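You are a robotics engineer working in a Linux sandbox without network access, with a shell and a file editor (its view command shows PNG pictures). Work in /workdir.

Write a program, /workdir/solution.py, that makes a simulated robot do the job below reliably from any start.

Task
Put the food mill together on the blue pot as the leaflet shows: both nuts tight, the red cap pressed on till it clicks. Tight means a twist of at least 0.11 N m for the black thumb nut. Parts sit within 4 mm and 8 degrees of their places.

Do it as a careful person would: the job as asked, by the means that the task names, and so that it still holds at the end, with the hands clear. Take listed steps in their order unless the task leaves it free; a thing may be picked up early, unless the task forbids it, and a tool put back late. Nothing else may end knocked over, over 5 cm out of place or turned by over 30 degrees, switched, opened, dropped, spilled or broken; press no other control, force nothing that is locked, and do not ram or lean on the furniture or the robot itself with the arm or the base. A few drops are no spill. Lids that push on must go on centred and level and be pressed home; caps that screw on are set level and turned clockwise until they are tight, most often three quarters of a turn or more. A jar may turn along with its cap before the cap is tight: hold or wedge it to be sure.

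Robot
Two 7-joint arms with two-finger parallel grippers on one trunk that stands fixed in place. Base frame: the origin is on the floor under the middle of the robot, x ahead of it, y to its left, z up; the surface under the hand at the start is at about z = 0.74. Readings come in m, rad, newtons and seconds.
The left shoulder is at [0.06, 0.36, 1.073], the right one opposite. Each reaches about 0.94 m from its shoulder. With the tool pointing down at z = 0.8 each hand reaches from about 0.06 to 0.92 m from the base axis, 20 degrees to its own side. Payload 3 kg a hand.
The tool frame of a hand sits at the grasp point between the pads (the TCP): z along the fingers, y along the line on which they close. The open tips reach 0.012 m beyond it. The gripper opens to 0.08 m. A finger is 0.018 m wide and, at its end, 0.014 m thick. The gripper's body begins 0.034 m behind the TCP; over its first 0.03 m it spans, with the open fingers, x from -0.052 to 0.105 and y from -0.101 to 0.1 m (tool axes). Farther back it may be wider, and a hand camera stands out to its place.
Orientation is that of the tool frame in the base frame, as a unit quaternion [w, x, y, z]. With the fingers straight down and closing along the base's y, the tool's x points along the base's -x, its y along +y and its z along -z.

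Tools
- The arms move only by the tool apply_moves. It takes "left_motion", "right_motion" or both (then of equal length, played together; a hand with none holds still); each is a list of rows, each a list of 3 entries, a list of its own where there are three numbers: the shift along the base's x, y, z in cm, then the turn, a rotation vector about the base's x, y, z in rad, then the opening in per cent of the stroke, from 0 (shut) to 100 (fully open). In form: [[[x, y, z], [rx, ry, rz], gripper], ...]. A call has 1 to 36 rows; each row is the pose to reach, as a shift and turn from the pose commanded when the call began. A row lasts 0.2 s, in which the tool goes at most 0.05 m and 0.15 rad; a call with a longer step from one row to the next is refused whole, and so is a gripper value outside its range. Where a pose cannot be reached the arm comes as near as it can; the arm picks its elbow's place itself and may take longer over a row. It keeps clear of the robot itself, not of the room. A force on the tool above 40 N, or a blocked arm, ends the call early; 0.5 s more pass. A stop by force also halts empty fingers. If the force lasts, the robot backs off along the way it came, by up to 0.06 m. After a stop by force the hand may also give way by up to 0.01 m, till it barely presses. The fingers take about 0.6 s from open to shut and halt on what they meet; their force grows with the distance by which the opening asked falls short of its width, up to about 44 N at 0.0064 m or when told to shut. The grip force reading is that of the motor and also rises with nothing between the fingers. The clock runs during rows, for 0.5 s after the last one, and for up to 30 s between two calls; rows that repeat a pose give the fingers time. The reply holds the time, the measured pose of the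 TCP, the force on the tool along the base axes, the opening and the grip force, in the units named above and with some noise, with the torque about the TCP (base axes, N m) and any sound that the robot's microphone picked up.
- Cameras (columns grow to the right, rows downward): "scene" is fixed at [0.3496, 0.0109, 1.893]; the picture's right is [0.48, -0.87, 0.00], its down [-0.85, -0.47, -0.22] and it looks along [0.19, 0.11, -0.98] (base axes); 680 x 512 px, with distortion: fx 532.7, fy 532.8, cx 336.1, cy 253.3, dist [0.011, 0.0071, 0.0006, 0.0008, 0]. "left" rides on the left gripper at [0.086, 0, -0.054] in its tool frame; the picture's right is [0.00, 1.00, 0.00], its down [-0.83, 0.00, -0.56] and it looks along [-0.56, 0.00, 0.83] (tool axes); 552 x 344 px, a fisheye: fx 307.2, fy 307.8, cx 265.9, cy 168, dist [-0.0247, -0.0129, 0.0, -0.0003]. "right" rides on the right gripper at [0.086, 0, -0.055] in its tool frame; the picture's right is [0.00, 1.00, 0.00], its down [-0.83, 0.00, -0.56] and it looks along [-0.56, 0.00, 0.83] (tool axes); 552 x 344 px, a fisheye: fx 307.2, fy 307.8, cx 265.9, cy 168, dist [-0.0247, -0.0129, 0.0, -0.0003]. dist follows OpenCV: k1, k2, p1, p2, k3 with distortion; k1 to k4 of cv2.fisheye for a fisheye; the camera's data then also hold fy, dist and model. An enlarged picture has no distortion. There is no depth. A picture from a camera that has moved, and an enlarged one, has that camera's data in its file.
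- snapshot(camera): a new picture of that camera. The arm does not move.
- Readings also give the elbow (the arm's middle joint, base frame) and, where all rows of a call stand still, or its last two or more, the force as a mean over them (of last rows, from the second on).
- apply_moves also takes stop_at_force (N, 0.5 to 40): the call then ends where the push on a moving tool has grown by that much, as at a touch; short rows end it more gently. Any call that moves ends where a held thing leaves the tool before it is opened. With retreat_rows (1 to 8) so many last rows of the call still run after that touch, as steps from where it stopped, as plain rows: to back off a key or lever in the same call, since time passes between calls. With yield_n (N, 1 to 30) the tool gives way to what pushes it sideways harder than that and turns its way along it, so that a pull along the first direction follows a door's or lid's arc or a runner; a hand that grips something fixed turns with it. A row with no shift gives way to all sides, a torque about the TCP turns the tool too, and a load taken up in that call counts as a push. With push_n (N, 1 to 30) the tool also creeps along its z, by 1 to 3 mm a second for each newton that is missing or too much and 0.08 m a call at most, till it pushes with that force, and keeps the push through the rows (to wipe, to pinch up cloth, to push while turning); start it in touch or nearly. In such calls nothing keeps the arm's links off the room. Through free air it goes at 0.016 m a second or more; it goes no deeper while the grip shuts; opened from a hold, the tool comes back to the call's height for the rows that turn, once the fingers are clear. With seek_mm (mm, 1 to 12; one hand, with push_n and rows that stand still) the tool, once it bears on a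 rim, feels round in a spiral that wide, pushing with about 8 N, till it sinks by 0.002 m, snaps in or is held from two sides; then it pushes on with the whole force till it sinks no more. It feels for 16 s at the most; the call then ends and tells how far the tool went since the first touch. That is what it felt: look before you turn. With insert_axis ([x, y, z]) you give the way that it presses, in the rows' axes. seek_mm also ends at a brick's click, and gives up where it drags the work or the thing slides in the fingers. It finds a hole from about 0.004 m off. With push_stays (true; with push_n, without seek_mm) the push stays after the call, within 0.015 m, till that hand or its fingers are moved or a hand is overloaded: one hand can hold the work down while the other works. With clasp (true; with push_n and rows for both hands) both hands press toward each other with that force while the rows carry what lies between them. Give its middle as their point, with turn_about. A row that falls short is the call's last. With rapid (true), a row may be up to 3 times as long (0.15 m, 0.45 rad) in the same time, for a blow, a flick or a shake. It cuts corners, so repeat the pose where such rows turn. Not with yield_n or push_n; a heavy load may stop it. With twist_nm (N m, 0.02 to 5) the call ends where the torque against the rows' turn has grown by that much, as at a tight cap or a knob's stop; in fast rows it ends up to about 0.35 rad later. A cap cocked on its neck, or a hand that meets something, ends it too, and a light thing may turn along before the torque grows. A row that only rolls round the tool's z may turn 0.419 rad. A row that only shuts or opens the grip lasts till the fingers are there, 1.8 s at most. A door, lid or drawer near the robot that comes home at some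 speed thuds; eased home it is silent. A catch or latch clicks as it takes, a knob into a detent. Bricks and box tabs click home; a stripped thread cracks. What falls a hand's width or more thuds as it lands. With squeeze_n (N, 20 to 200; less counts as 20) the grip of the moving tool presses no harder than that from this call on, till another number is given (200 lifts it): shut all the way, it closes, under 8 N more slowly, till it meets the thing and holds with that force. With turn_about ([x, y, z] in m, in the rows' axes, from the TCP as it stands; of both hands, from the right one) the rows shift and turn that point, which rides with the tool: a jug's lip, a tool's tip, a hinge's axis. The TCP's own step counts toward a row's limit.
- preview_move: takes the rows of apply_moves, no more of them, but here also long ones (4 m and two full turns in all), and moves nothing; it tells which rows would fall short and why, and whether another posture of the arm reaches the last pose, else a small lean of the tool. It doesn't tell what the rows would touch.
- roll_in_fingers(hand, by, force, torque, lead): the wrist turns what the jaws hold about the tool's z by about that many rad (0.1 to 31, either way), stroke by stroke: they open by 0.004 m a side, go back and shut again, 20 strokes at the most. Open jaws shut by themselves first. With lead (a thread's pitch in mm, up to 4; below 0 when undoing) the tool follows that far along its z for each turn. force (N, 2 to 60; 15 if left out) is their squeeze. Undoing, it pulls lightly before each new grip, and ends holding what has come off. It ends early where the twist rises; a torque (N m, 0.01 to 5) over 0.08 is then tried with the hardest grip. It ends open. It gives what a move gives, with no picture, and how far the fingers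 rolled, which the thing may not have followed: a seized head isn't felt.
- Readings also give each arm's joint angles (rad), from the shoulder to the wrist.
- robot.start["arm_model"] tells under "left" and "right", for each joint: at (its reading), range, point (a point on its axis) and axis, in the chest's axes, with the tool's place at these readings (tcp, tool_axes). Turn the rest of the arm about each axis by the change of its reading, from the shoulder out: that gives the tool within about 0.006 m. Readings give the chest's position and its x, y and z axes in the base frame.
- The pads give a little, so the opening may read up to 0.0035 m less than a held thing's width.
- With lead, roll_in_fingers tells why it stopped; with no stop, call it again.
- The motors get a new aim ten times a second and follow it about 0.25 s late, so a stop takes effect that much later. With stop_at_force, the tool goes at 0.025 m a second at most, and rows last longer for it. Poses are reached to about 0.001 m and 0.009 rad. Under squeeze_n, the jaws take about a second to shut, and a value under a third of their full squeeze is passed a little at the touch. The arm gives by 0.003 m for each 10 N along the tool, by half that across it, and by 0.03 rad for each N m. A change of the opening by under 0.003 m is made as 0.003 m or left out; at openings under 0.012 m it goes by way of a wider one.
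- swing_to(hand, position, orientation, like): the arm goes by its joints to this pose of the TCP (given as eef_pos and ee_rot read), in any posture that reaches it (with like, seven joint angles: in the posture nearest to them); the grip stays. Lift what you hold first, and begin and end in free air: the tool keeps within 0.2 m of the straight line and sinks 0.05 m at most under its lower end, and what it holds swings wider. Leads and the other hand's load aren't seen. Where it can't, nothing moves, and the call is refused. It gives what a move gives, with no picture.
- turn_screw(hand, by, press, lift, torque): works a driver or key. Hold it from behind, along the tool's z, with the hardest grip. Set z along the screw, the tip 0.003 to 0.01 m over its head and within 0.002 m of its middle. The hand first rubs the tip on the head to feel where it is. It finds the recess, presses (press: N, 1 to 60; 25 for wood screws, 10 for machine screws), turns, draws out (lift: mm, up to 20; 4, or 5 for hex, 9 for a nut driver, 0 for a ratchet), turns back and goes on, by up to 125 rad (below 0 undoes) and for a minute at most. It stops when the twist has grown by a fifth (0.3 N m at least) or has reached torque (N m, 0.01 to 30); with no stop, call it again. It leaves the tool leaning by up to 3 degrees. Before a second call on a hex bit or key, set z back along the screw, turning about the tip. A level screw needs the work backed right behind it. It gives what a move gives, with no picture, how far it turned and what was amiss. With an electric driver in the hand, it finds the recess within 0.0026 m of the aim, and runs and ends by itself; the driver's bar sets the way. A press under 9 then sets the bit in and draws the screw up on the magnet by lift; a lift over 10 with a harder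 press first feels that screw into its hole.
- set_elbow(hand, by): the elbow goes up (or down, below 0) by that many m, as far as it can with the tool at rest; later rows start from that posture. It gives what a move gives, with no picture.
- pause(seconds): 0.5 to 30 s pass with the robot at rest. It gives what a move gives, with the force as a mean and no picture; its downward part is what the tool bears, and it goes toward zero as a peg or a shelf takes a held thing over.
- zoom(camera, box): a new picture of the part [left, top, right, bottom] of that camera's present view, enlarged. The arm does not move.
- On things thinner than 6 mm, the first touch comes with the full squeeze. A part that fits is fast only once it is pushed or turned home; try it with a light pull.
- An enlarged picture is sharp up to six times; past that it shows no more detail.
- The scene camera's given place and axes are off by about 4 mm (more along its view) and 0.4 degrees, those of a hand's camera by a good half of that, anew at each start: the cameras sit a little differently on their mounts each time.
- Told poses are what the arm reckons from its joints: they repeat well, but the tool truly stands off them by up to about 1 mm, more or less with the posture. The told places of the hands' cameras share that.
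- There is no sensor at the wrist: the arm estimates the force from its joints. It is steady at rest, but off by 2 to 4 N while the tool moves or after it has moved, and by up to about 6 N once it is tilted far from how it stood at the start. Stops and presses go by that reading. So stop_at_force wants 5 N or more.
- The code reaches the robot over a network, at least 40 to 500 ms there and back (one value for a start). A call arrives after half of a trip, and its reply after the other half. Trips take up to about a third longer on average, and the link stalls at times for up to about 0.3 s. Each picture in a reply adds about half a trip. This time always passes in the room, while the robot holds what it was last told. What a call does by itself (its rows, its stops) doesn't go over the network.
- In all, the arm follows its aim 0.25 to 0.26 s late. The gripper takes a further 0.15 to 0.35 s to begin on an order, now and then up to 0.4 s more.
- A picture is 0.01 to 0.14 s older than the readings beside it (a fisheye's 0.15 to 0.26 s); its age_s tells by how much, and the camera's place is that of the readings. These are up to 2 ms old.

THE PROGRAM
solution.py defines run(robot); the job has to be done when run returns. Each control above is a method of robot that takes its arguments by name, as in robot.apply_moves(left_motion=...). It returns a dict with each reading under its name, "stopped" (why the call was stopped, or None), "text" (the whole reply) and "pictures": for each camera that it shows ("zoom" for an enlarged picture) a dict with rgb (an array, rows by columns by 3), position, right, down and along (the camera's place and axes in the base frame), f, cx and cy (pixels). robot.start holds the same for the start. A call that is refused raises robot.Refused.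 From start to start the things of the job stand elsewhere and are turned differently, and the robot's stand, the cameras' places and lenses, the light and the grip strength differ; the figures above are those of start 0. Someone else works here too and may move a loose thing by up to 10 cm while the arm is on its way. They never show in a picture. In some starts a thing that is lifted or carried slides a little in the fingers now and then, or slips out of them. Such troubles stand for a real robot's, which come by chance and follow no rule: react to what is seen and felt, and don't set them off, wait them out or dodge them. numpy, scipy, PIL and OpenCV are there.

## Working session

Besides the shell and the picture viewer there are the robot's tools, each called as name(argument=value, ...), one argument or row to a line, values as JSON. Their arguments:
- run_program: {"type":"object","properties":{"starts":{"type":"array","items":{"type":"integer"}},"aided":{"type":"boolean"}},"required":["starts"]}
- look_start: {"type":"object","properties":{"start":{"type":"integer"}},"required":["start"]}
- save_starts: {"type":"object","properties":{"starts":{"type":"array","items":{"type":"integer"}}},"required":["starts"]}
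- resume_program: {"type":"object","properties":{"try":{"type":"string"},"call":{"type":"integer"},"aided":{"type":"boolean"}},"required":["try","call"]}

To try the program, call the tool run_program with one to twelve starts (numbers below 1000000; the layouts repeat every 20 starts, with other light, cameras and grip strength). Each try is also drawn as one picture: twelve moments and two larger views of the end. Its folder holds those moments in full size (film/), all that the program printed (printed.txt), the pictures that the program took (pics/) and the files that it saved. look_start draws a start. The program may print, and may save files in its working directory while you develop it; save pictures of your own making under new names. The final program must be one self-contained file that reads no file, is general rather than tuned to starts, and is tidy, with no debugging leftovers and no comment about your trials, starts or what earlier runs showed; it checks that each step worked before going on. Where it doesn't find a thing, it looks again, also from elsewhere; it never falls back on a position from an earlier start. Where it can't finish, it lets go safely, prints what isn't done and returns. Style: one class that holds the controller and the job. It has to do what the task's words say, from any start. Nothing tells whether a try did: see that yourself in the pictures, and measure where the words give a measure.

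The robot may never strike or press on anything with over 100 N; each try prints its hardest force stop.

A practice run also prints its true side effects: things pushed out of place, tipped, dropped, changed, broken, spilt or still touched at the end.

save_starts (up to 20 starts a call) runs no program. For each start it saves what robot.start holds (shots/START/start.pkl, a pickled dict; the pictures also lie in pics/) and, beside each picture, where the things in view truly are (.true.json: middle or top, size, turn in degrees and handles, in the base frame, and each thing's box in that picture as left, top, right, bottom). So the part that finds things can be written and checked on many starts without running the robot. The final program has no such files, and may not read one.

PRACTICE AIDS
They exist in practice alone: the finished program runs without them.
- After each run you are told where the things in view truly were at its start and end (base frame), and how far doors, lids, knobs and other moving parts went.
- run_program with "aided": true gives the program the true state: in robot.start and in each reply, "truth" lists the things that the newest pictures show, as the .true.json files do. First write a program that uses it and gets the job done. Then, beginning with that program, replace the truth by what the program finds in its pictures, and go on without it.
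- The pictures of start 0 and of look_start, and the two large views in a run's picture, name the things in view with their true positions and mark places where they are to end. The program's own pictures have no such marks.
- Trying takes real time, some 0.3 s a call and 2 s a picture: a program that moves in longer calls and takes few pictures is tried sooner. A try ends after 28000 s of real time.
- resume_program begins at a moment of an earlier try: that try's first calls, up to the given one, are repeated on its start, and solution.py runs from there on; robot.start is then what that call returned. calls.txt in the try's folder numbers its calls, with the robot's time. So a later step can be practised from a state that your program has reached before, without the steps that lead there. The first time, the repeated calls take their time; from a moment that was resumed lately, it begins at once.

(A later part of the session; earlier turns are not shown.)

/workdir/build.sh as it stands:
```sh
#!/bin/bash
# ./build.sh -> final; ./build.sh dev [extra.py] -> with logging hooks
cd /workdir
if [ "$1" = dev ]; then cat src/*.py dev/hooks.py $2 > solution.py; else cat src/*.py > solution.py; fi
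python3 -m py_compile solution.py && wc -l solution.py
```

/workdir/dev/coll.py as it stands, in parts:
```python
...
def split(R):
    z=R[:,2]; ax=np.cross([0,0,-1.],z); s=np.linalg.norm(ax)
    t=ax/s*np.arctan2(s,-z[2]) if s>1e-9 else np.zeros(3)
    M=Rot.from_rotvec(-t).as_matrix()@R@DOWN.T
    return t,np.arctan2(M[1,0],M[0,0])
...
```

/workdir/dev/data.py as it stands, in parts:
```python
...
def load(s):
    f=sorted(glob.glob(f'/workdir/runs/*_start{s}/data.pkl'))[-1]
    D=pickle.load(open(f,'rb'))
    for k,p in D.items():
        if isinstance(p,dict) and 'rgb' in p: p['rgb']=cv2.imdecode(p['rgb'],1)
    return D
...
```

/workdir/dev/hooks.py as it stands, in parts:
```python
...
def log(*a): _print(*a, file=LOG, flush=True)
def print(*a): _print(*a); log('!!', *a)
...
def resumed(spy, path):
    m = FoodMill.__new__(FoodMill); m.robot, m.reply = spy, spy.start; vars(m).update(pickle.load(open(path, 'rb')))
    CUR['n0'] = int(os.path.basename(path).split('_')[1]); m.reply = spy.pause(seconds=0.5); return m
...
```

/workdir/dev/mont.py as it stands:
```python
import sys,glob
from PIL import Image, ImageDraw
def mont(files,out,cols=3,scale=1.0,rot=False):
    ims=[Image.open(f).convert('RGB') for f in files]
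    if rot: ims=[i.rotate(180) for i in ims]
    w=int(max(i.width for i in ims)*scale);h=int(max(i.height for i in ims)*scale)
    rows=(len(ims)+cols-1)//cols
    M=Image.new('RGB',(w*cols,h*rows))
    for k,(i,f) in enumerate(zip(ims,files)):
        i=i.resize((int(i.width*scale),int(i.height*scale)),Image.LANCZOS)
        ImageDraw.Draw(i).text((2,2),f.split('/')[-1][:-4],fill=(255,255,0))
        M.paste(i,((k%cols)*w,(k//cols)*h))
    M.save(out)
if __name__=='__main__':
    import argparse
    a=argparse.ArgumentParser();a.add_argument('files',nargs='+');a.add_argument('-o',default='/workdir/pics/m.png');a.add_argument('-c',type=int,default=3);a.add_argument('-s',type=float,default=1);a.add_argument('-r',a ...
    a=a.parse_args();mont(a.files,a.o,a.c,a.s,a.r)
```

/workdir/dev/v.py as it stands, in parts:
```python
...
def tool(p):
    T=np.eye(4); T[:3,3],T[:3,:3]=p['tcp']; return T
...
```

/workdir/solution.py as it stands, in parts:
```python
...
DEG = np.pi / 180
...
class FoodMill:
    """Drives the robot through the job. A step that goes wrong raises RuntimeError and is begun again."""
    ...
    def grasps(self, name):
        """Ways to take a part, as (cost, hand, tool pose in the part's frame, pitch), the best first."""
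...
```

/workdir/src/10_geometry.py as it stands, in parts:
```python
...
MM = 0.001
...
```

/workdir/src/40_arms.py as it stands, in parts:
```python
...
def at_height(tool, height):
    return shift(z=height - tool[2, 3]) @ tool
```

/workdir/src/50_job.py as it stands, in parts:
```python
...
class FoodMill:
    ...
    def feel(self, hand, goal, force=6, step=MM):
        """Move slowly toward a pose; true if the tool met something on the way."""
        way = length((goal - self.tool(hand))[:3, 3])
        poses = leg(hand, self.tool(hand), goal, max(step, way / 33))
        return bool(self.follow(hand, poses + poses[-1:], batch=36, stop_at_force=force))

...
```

resume_program(
  try="013_start3",
  call=102,
  aided=true,
)

```text
start 3: the program ran to its end; ended at 277 s after 93 calls; force stops 0; side effects: none; picture: runs/015_start3/film.png
truly, at the start (base frame, m): blue enamel pot middle [0.595, 0.044, 0.78], turned 170.0 degrees; mill hopper middle [0.571, 0.424, 0.788], turned 68.0 degrees; sieve disc middle [0.684, -0.339, 0.756], turned 116.0 degrees; mill paddle middle [0.465, -0.125, 0.791], turned 115.0 degrees; spacer sleeve middle [0.794, -0.176, 0.754], turned -50.0 degrees; cross bar middle [0.4, 0.299, 0.752], turned -82.0 degrees; mill crank middle [0.506, -0.241, 0.771], turned 153.0 degrees; black thumb nut middle [0.566, -0.312, 0.756], turned -36.0 degrees; black thumb nut middle [0.391, 0.035, 0.748], turned -154.0 degrees; red spindle cap middle [0.502, -0.317, 0.757], turned -102.0 degrees; paddle board middle [0.53, -0.225, 0.752], turned -90.0 degrees; food mill leaflet middle [0.892, 0.102, 0.873], turned -81.0 degrees; hopper board middle [0.521, 0.381, 0.744], turned -85.0 degrees
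truly, at the end (base frame, m): blue enamel pot middle [0.595, 0.044, 0.78], turned 170.0 degrees; mill hopper middle [0.596, 0.044, 0.841], turned 60.0 degrees; sieve disc middle [0.596, 0.046, 0.812], turned 160.0 degrees; mill paddle middle [0.596, 0.045, 0.85], turned 59.0 degrees; spacer sleeve middle [0.794, -0.176, 0.754], turned -50.0 degrees; cross bar middle [0.4, 0.299, 0.752], turned -81.0 degrees; mill crank middle [0.506, -0.241, 0.771], turned 153.0 degrees; black thumb nut middle [0.566, -0.312, 0.756], turned -36.0 degrees; black thumb nut middle [0.391, 0.035, 0.748], turned -154.0 degrees; food mill leaflet middle [0.892, 0.102, 0.873], turned -81.0 degrees; paddle board middle [0.53, -0.225, 0.752], turned -90.0 degrees; hopper board middle [0.521, 0.381, 0.744], turned -85.0 degrees
end t=276.9 calls=93 cpu=1 real=200
```

```bash
cd /workdir && grep -v "^    #" runs/015_start3/log.txt | cut -c1-200
```

```text
a14 w 0.0144 [0.6, 0.6, 3.5] [([0.595, 0.045, 0.812], 0, 160.0), ([0.595, 0.047, 0.851], 3, 60.0)]
a18 w 0.0182 [0.6, 0.4, 3.4] [([0.595, 0.045, 0.812], 0, 160.0), ([0.594, 0.048, 0.851], 5, 60.0)]
a22 w 0.0223 [-1.1, -0.2, 2.7] [([0.595, 0.045, 0.812], 0, 160.0), ([0.594, 0.049, 0.851], 7, 60.0)]
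a26 w 0.0264 [-1.1, 0.0, 2.8] [([0.595, 0.045, 0.812], 0, 160.0), ([0.594, 0.05, 0.851], 9, 59.0)]
a30 w 0.0302 [-1.3, -0.6, 2.8] [([0.595, 0.046, 0.812], 0, 160.0), ([0.593, 0.051, 0.851], 9, 59.0)]
a36 w 0.0362 [-0.9, 1.4, -0.2] [([0.595, 0.046, 0.812], 0, 160.0), ([0.595, 0.046, 0.85], 0, 59.0)]
a44 w 0.0442 [-0.8, 1.3, -0.2] [([0.595, 0.046, 0.812], 0, 160.0), ([0.595, 0.046, 0.85], 0, 59.0)]
b1_0_0_0.0094 w 0.0204 [0.2, 1.1, 0.0] [([0.595, 0.046, 0.812], 0, 160.0), ([0.595, 0.046, 0.85], 0, 59.0)]
b2_0_0_0.0091 w 0.0202 [-0.3, 0.7, 0.9] [([0.595, 0.046, 0.812], 0, 160.0), ([0.597, 0.042, 0.851], 6, 59.0)]
b3_0.5_0_0.0091 w 0.0204 [0.1, 1.1, -0.2] [([0.595, 0.046, 0.812], 0, 160.0), ([0.595, 0.046, 0.85], 0, 60.0)]
b4_-0.5_0_0.0094 w 0.0204 [0.1, 1.3, -1.1] [([0.595, 0.046, 0.812], 0, 160.0), ([0.595, 0.046, 0.85], 0, 59.0)]
b5_1_0_0.0091 w 0.0202 [0.0, 1.5, -1.0] [([0.595, 0.046, 0.812], 0, 160.0), ([0.596, 0.046, 0.85], 0, 60.0)]
b6_2_0_0.0094 w 0.0204 [0.9, 0.8, 0.2] [([0.595, 0.046, 0.812], 0, 160.0), ([0.596, 0.045, 0.85], 0, 59.0)]
b7_3_0_0.0094 w 0.0204 [0.3, 1.1, -0.2] [([0.595, 0.046, 0.812], 0, 160.0), ([0.596, 0.046, 0.85], 0, 59.0)]
b8_-3_0_0.0094 w 0.0204 [-0.7, -0.3, 0.2] [([0.595, 0.046, 0.812], 0, 160.0), ([0.596, 0.046, 0.85], 0, 59.0)]
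b9_5_0_0.0094 w 0.0204 [0.4, 0.1, -0.3] [([0.596, 0.046, 0.812], 0, 160.0), ([0.596, 0.046, 0.85], 0, 59.0)]
b10_0_3_0.0094 w 0.0204 [-0.1, 0.4, -1.0] [([0.596, 0.046, 0.812], 0, 160.0), ([0.596, 0.046, 0.85], 0, 59.0)]
b11_0_6_0.0094 w 0.0204 [0.3, -0.2, 4.0] [([0.596, 0.045, 0.812], 0, 160.0), ([0.596, 0.046, 0.85], 0, 59.0)]
b12_0_-3_0.0094 w 0.0204 [0.7, -0.3, 0.4] [([0.596, 0.045, 0.812], 0, 160.0), ([0.596, 0.045, 0.85], 0, 59.0)]
b13_0_0_0.0094 w 0.0204 [-0.6, 1.1, 0.7] [([0.596, 0.046, 0.812], 0, 160.0), ([0.596, 0.045, 0.85], 0, 59.0)]
!! end t=276.9 calls=93 cpu=1 real=200
```

```bash
cd /workdir && python3 dev/mont.py runs/013_start4/fit03[6-9]*.jpg runs/013_start4/fit04[04-7]*.jpg -c 3 -s 0.6
```

```text
(no output)
```

View /workdir/pics/m.png

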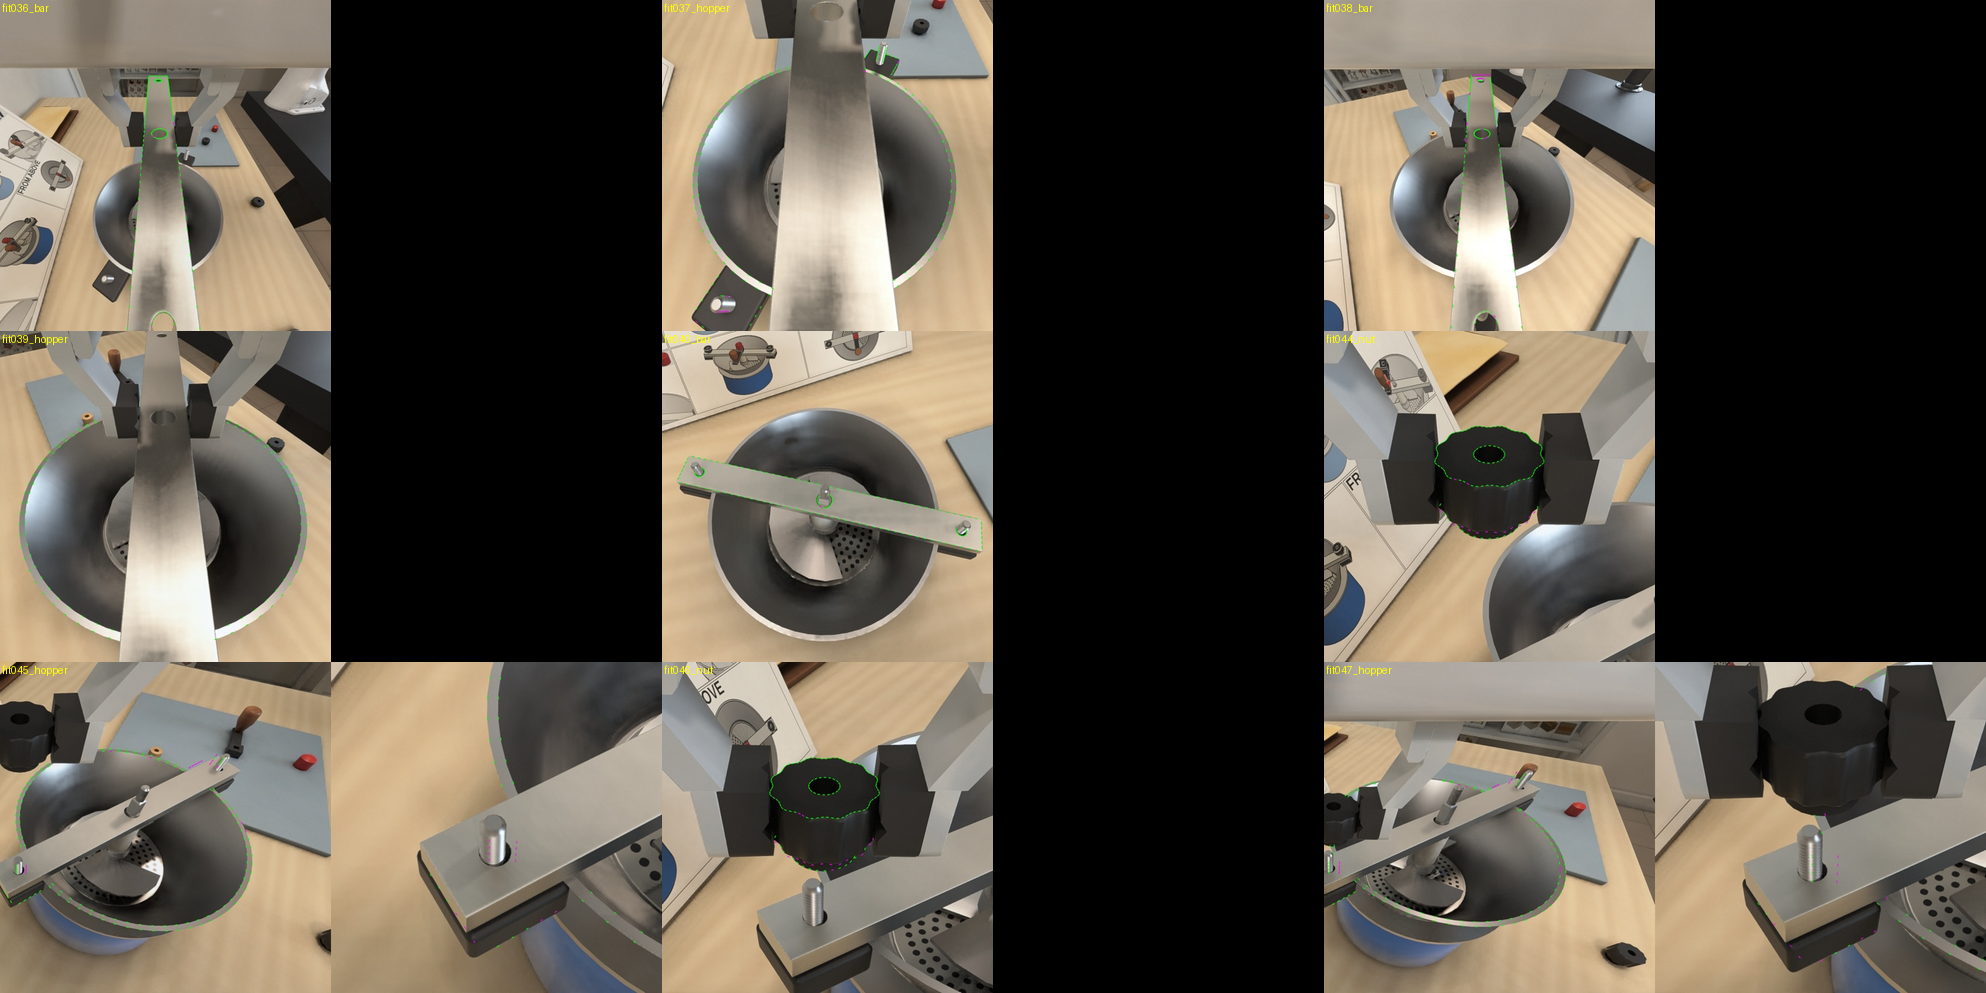

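```bash
cd /workdir && cat > /tmp/x.py <<'EOF'
VERBOSE = True
def dev_main(spy):
    if spy.start['left_eef_pos'][1] > 0.5:
        r = spy.pause(seconds=0.5)
        log({k: v for k, v in r.items() if 'joint' in k or 'elbow' in k})
        return
    m = resumed(spy, '/workdir/runs/013_start4/state_144_place.pkl')
    T = m.tool('left')
    for f in (9, 13, 18, 24):
        hit = m.feel('left', at_height(T, 0.8735), force=f, step=0.5 * MM)
        if m.tool('left')[2, 3] < 0.877: break
    m.reply = spy.pause(seconds=0.5)
EOF
./build.sh dev /tmp/x.py; python3 - <<'EOF'
import pickle
s=pickle.load(open('/workdir/shots/0/start.pkl','rb'))
for h in ('left','right'):
    m=s['arm_model'][h]
    print(h, m if not isinstance(m,dict) else {k:v for k,v in m.items()})
print([k for k in s])
EOF
```

```text
1227 solution.py
left {'at': [0.13509, -0.15289, 0.10804, 2.30593, 0.01937, 0.9889, 0.23161], 'range': [[-2.86234, 2.86234], [-1.72788, 1.72788], [-2.86234, 2.86234], [0.10472, 3.03687], [-2.86234, 2.86234], [-0.57596, 3.12414], [-3.64774, 2.07694]], 'point': [[0.06, 0.36, 0.0], [0.06, 0.36, 0.0], [0.0123, 0.3665, 0.3123], [0.0914, 0.3467, 0.3248], [0.4473, 0.2614, 0.1823], [0.4473, 0.2614, 0.1823], [0.5329, 0.2413, 0.0752]], 'axis': [[0.0, 0.0, -1.0], [0.1346, 0.9909, 0.0], [0.1509, -0.0205, -0.9883], [0.2395, 0.9708, 0.0164], [-0.8126, 0.1912, 0.5505], [0.2292, 0.9734, 0.0003], [0.001, -0.0006, 1.0]], 'slides': [False, False, False, False, False, False, False], 'tcp': [0.5328, 0.2413, -0.0248], 'tool_axes': [[-1.0, -0.0003, 0.001], [-0.0003, 1.0, 0.0006], [-0.001, 0.0006, -1.0]]}
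right {'at': [0.07505, -0.01972, 0.01902, 2.05338, 0.0007, 1.10811, 0.09303], 'range': [[-2.86234, 2.86234], [-1.72788, 1.72788], [-2.86234, 2.86234], [0.10472, 3.03687], [-2.86234, 2.86234], [-0.57596, 3.12414], [-3.64774, 2.07694]], 'point': [[0.06, -0.36, 0.0], [0.06, -0.36, 0.0], [0.0538, -0.3605, 0.3159], [0.1359, -0.3527, 0.3176], [0.5147, -0.317, 0.2199], [0.5147, -0.317, 0.2199], [0.6023, -0.3088, 0.1129]], 'axis': [[0.0, 0.0, 1.0], [-0.0749, 0.9972, 0.0], [-0.0196, -0.0015, 0.9998], [-0.0939, 0.9956, -0.0004], [0.8908, 0.0839, -0.4465], [-0.0936, 0.9956, 0.0002], [-0.0002, 0.0002, -1.0]], 'slides': [False, False, False, False, False, False, False], 'tcp': [0.6023, -0.3087, 0.0129], 'tool_axes': [[-1.0, -0.0007, 0.0002], [-0.0007, 1.0, 0.0002], [-0.0002, 0.0002, -1.0]]}
['stopped', 'text', 't', 'left_eef_pos', 'left_ee_rot', 'left_ft_force', 'left_ft_torque', 'left_gripper_width', 'left_finger_force', 'left_joint angles', 'left_elbow', 'right_eef_pos', 'right_ee_rot', 'right_ft_force', 'right_ft_torque', 'right_gripper_width', 'right_finger_force', 'right_joint angles', 'right_elbow', 'chest position', 'chest axes', 'pictures', 'arm_model']
```

resume_program(
  try="013_start4",
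  call=155,
  aided=true,
)

```text
start 4: the program ran to its end; ended at 261 s after 6 calls; force stops 0; side effects: fm bar is still touched; picture: runs/016_start4/film.png
truly, at the start (base frame, m): blue enamel pot middle [0.614, 0.187, 0.78], turned 11.0 degrees; mill hopper middle [0.576, 0.504, 0.788], turned -79.0 degrees; sieve disc middle [0.61, -0.19, 0.757], turned -90.0 degrees; mill paddle middle [0.61, -0.06, 0.794], turned -90.0 degrees; spacer sleeve middle [0.671, -0.31, 0.754], turned 52.0 degrees; cross bar middle [0.419, 0.455, 0.752], turned -102.0 degrees; mill crank middle [0.505, -0.164, 0.771], turned -90.0 degrees; black thumb nut middle [0.385, 0.128, 0.748], turned 58.0 degrees; black thumb nut middle [0.459, -0.084, 0.756], turned 37.0 degrees; red spindle cap middle [0.412, -0.153, 0.757], turned -119.0 degrees; paddle board middle [0.53, -0.125, 0.752], turned -90.0 degrees
truly, at the end (base frame, m): blue enamel pot middle [0.614, 0.187, 0.78], turned 11.0 degrees; mill hopper middle [0.614, 0.187, 0.841], turned -120.0 degrees; sieve disc middle [0.613, 0.187, 0.812], turned -45.0 degrees; mill paddle middle [0.613, 0.187, 0.85], turned -119.0 degrees; spacer sleeve middle [0.613, 0.187, 0.845], turned 97.0 degrees; cross bar middle [0.616, 0.187, 0.873], turned -120.0 degrees; mill crank middle [0.505, -0.164, 0.771], turned -90.0 degrees; black thumb nut middle [0.385, 0.128, 0.748], turned 58.0 degrees; black thumb nut middle [0.459, -0.084, 0.756], turned 37.0 degrees; red spindle cap middle [0.412, -0.153, 0.757], turned -119.0 degrees; food mill leaflet middle [0.903, 0.202, 0.873], turned -85.0 degrees; hopper board middle [0.532, 0.495, 0.744], turned -79.0 degrees; paddle board middle [0.53, -0.125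, 0.752], turned -90.0 degrees
end t=260.9 calls=6 cpu=0 real=27
```

resume_program(
  try="013_start2",
  call=209,
)

```text
start 2: the program ran to its end; ended at 366 s after 1 calls; force stops 0; side effects: fm nut0 is still touched; picture: runs/017_start2/film.png
truly, at the start (base frame, m): blue enamel pot middle [0.562, 0.066, 0.78], turned 9.0 degrees; mill hopper middle [0.603, 0.318, 0.788], turned 90.0 degrees; sieve disc middle [0.668, -0.31, 0.757], turned 165.0 degrees; mill paddle middle [0.723, -0.007, 0.783], turned 81.0 degrees; spacer sleeve middle [0.432, 0.026, 0.754], turned 110.0 degrees; cross bar middle [0.445, 0.426, 0.752], turned 87.0 degrees; mill crank middle [0.543, -0.213, 0.771], turned -143.0 degrees; black thumb nut middle [0.537, -0.407, 0.748], turned -134.0 degrees; black thumb nut middle [0.436, -0.413, 0.748], turned 23.0 degrees; red spindle cap middle [0.511, -0.319, 0.757], turned -103.0 degrees; paddle board middle [0.58, -0.225, 0.752], turned -90.0 degrees; hopper board middle [0.568, 0.37, 0.744], turned -98.0 degrees
truly, at the end (base frame, m): blue enamel pot middle [0.562, 0.066, 0.78], turned 9.0 degrees; mill hopper middle [0.562, 0.066, 0.841], turned 60.0 degrees; sieve disc middle [0.562, 0.067, 0.812], turned -157.0 degrees; mill paddle middle [0.562, 0.067, 0.85], turned 59.0 degrees; spacer sleeve middle [0.562, 0.067, 0.845], turned -175.0 degrees; cross bar middle [0.562, 0.067, 0.864], turned 60.0 degrees; mill crank middle [0.543, -0.213, 0.771], turned -143.0 degrees; black thumb nut middle [0.599, 0.06, 0.946], turned -97.0 degrees; black thumb nut middle [0.436, -0.413, 0.748], turned 23.0 degrees; red spindle cap middle [0.511, -0.319, 0.757], turned -103.0 degrees; paddle board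 middle [0.58, -0.225, 0.752], turned -90.0 degrees; food mill leaflet middle [0.943, 0.076, 0.873], turned -106.0 degrees; hopper board middle [0.568, 0.37, 0.744], turned -98.0 degrees
end t=365.5 calls=1 cpu=1 real=1
```

```bash
cd /workdir && cut -c1-400 runs/016_start4/log.txt runs/017_start2/log.txt
```

```text
    #1 t=244.9 r [ 360.6 -629.6 1060.4] w 0.0798 F [0.5, 0.4, 0.9] M [0.0, 0.0, -0.02] {'seconds': 0.5} 
    #2 t=247.4 l [614.9 187.9 882.9] w 0.0217 F [-1.3, -1.1, 2.4] M [-0.09, 0.03, 0.05] {'stop_at_force': 9} 
    #3 t=250.7 l [614.8 188.1 882.9] w 0.0217 F [-0.9, -1.0, 2.0] M [-0.04, 0.12, -0.01] {'stop_at_force': 13} 
    #4 t=255.3 l [615.1 187.9 882.9] w 0.0217 F [-1.2, 0.4, 2.9] M [-0.18, 0.14, 0.01] {'stop_at_force': 18} 
    #5 t=259.9 l [615.7 188.  882.6] w 0.0217 F [-6.6, 2.5, 21.7] M [-0.15, 0.32, -0.01] {'stop_at_force': 24} 
    #6 t=260.9 r [ 360.1 -629.7 1060.6] w 0.0798 F [-0.2, -0.4, 1.2] M [0.12, -0.04, 0.03] {'seconds': 0.5} 
!! end t=260.9 calls=6 cpu=0 real=27
    #1 t=365.5 r [598.9  58.4 953.5] w 0.0232 F [-1.1, 0.4, 0.1] M [-0.06, -0.01, -0.12] {'seconds': 0.5} 
{'left_joint angles': [0.222, -0.672, -0.866, 2.51, -0.541, 1.168, -0.291], 'left_elbow': [-0.0769, 0.455, 1.3541], 'right_joint angles': [2.857, -1.328, -1.593, 1.55, -1.333, 1.553, -0.188], 'right_elbow': [0.3781, -0.3671, 1.1469]}
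!! end t=365.5 calls=1 cpu=1 real=1
```

```bash
cd /workdir
./build.sh && cat > dev/t20.py <<'EOF'
import sys,pickle,glob; sys.path.insert(0,'/workdir')
from solution import *
np.set_printoptions(precision=3,suppress=True,linewidth=200)
def st(p):
    m=FoodMill.__new__(FoodMill); vars(m).update(pickle.load(open(p,'rb'))); return m
for s in (1,5):
    f=sorted(glob.glob(f'/workdir/runs/013_start{s}/state_*_install.pkl'),key=lambda x:int(x.split('_')[-2]))[-1]
    m=st(f); print(s,f,len(m.free_spots),sorted([(round(float(r),3),tuple(p.round(2))) for p,r in m.free_spots])[::-1][:8])
    print({k:v[:3,3].round(3).tolist() for k,v in m.at.items()})
    g=m.grasps('disc'); print(len(g),[(round(c,2),h,round(a/DEG)) for c,h,_,a in g[:6]])
EOF
python3 dev/t20.py; grep -h "disc q" runs/013_start[15]/log.txt | head -3; python3 dev/mont.py runs/013_start[15]/film/*00*.png -c 2; ls runs/013_start1/film
```

```text
1147 solution.py
1 /workdir/runs/013_start1/state_66_install.pkl 118 [(0.076, (np.float64(0.7), np.float64(0.34))), (0.073, (np.float64(0.6), np.float64(0.34))), (0.072, (np.float64(0.62), np.float64(0.34))), (0.068, (np.float64(0.68), np.float64(0.34))), (0.067, (np.float64(0.64), np.float64(0.34))), (0.065, (np.float64(0.6), np.float64(0.32))), (0.064, (np.float64(0.7), np.float64(0.36))), (0.064, (np.float64(0.68), np.float64(0.36)))]
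{'leaflet': [0.836, 0.278, 0.74], 'pot': [0.645, 0.171, 0.739], 'bar': [0.484, 0.47, 0.748], 'crank': [0.62, -0.148, 0.748], 'disc': [0.826, -0.162, 0.748], 'cap': [0.742, -0.222, 0.744], 'nut 1': [0.53, -0.182, 0.744], 'nut 2': [0.568, -0.136, 0.744], 'paddle': [0.718, -0.03, 0.748], 'sleeve': [0.502, 0.294, 0.74], 'bush': [0.748, -0.05, 0.748], 'hopper': [0.645, 0.171, 0.798]}
34 [(np.float64(0.98), 'right', -12), (np.float64(0.99), 'right', -12), (np.float64(1.05), 'right', -12), (np.float64(1.07), 'right', -12), (np.float64(1.2), 'right', -12), (np.float64(1.23), 'right', -12)]
5 /workdir/runs/013_start5/state_61_install.pkl 94 [(0.059, (np.float64(0.72), np.float64(-0.06))), (0.056, (np.float64(0.58), np.float64(0.0))), (0.055, (np.float64(0.74), np.float64(-0.06))), (0.054, (np.float64(0.7), np.float64(-0.04))), (0.052, (np.float64(0.54), np.float64(0.46))), (0.051, (np.float64(0.7), np.float64(-0.06))), (0.05, (np.float64(0.48), np.float64(0.14))), (0.049, (np.float64(0.56), np.float64(0.02)))]
{'leaflet': [0.902, 0.27, 0.74], 'pot': [0.674, 0.266, 0.74], 'bar': [0.546, 0.626, 0.748], 'crank': [0.642, -0.128, 0.748], 'disc': [0.742, -0.176, 0.748], 'cap': [0.788, 0.042, 0.744], 'nut 1': [0.546, 0.166, 0.744], 'nut 2': [0.458, 0.002, 0.744], 'paddle': [0.658, 0.082, 0.748], 'sleeve': [0.532, 0.258, 0.74], 'bush': [0.738, 0.018, 0.748], 'hopper': [0.674, 0.266, 0.798]}
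85 [(np.float64(0.0), 'right', 0), (np.float64(0.01), 'right', 0), (np.float64(0.01), 'right', 0), (np.float64(0.02), 'right', 0), (np.float64(0.02), 'right', 0), (np.float64(0.05), 'right', 0)]
  fit11 #69 disc q=0.99 at [ 824.6 -161.7  748.1] moved [-1.4  0.3  0.1] tilt 9.0 yaw -0.0 err [ 0.  -0.6  0. ] T.tilt 9 T.yaw 3.0 0.2s
  fit12 #71 disc q=0.99 at [ 824.3 -161.6  747.9] moved [-0.3  0.1 -0.2] tilt 9.0 yaw -0.0 err [-0.3 -0.5 -0.2] T.tilt 9 T.yaw 3.0 0.3s
  fit13 #73 disc q=0.99 at [ 824.3 -161.8  748.1] moved [-0.  -0.2  0.2] tilt 9.1 yaw -0.0 err [-0.3 -0.8 -0. ] T.tilt 9 T.yaw 3.0 0.2s
00_0s.png
01_11s.png
02_26s.png
03_38s.png
04_60s.png
05_72s.png
06_77s.png
07_90s.png
08_103s.png
09_118s.png
10_131s.png
11_140s.png
```

```bash
cd /workdir && python3 dev/mont.py runs/013_start4/pics/207_zoom.png runs/013_start4/pics/208_zoom.png runs/013_start4/pics/211_zoom.png runs/013_start4/pics/212_zoom.png -c 2 -r 2>&1 | tail -1; ls runs/013_start4/pics | grep -E "^2(0|1)" | grep png
```

```text
FileNotFoundError: [Errno 2] No such file or directory: 'runs/013_start4/pics/207_zoom.png'
```

```bash
cd /workdir && ls runs/013_start4/pics | wc -l; ls runs/013_start4/pics | tail -8; du -sh runs; df -h /workdir | tail -1; python3 dev/mont.py runs/013_start4/fit04[57]*.jpg -c 1
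```

```text
254
710_zoom.json
710_zoom.png
712_zoom.json
712_zoom.png
713_zoom.json
713_zoom.png
714_zoom.json
714_zoom.png
950M	runs
/dev/vda        252G  2.4G   79G   3% /
```

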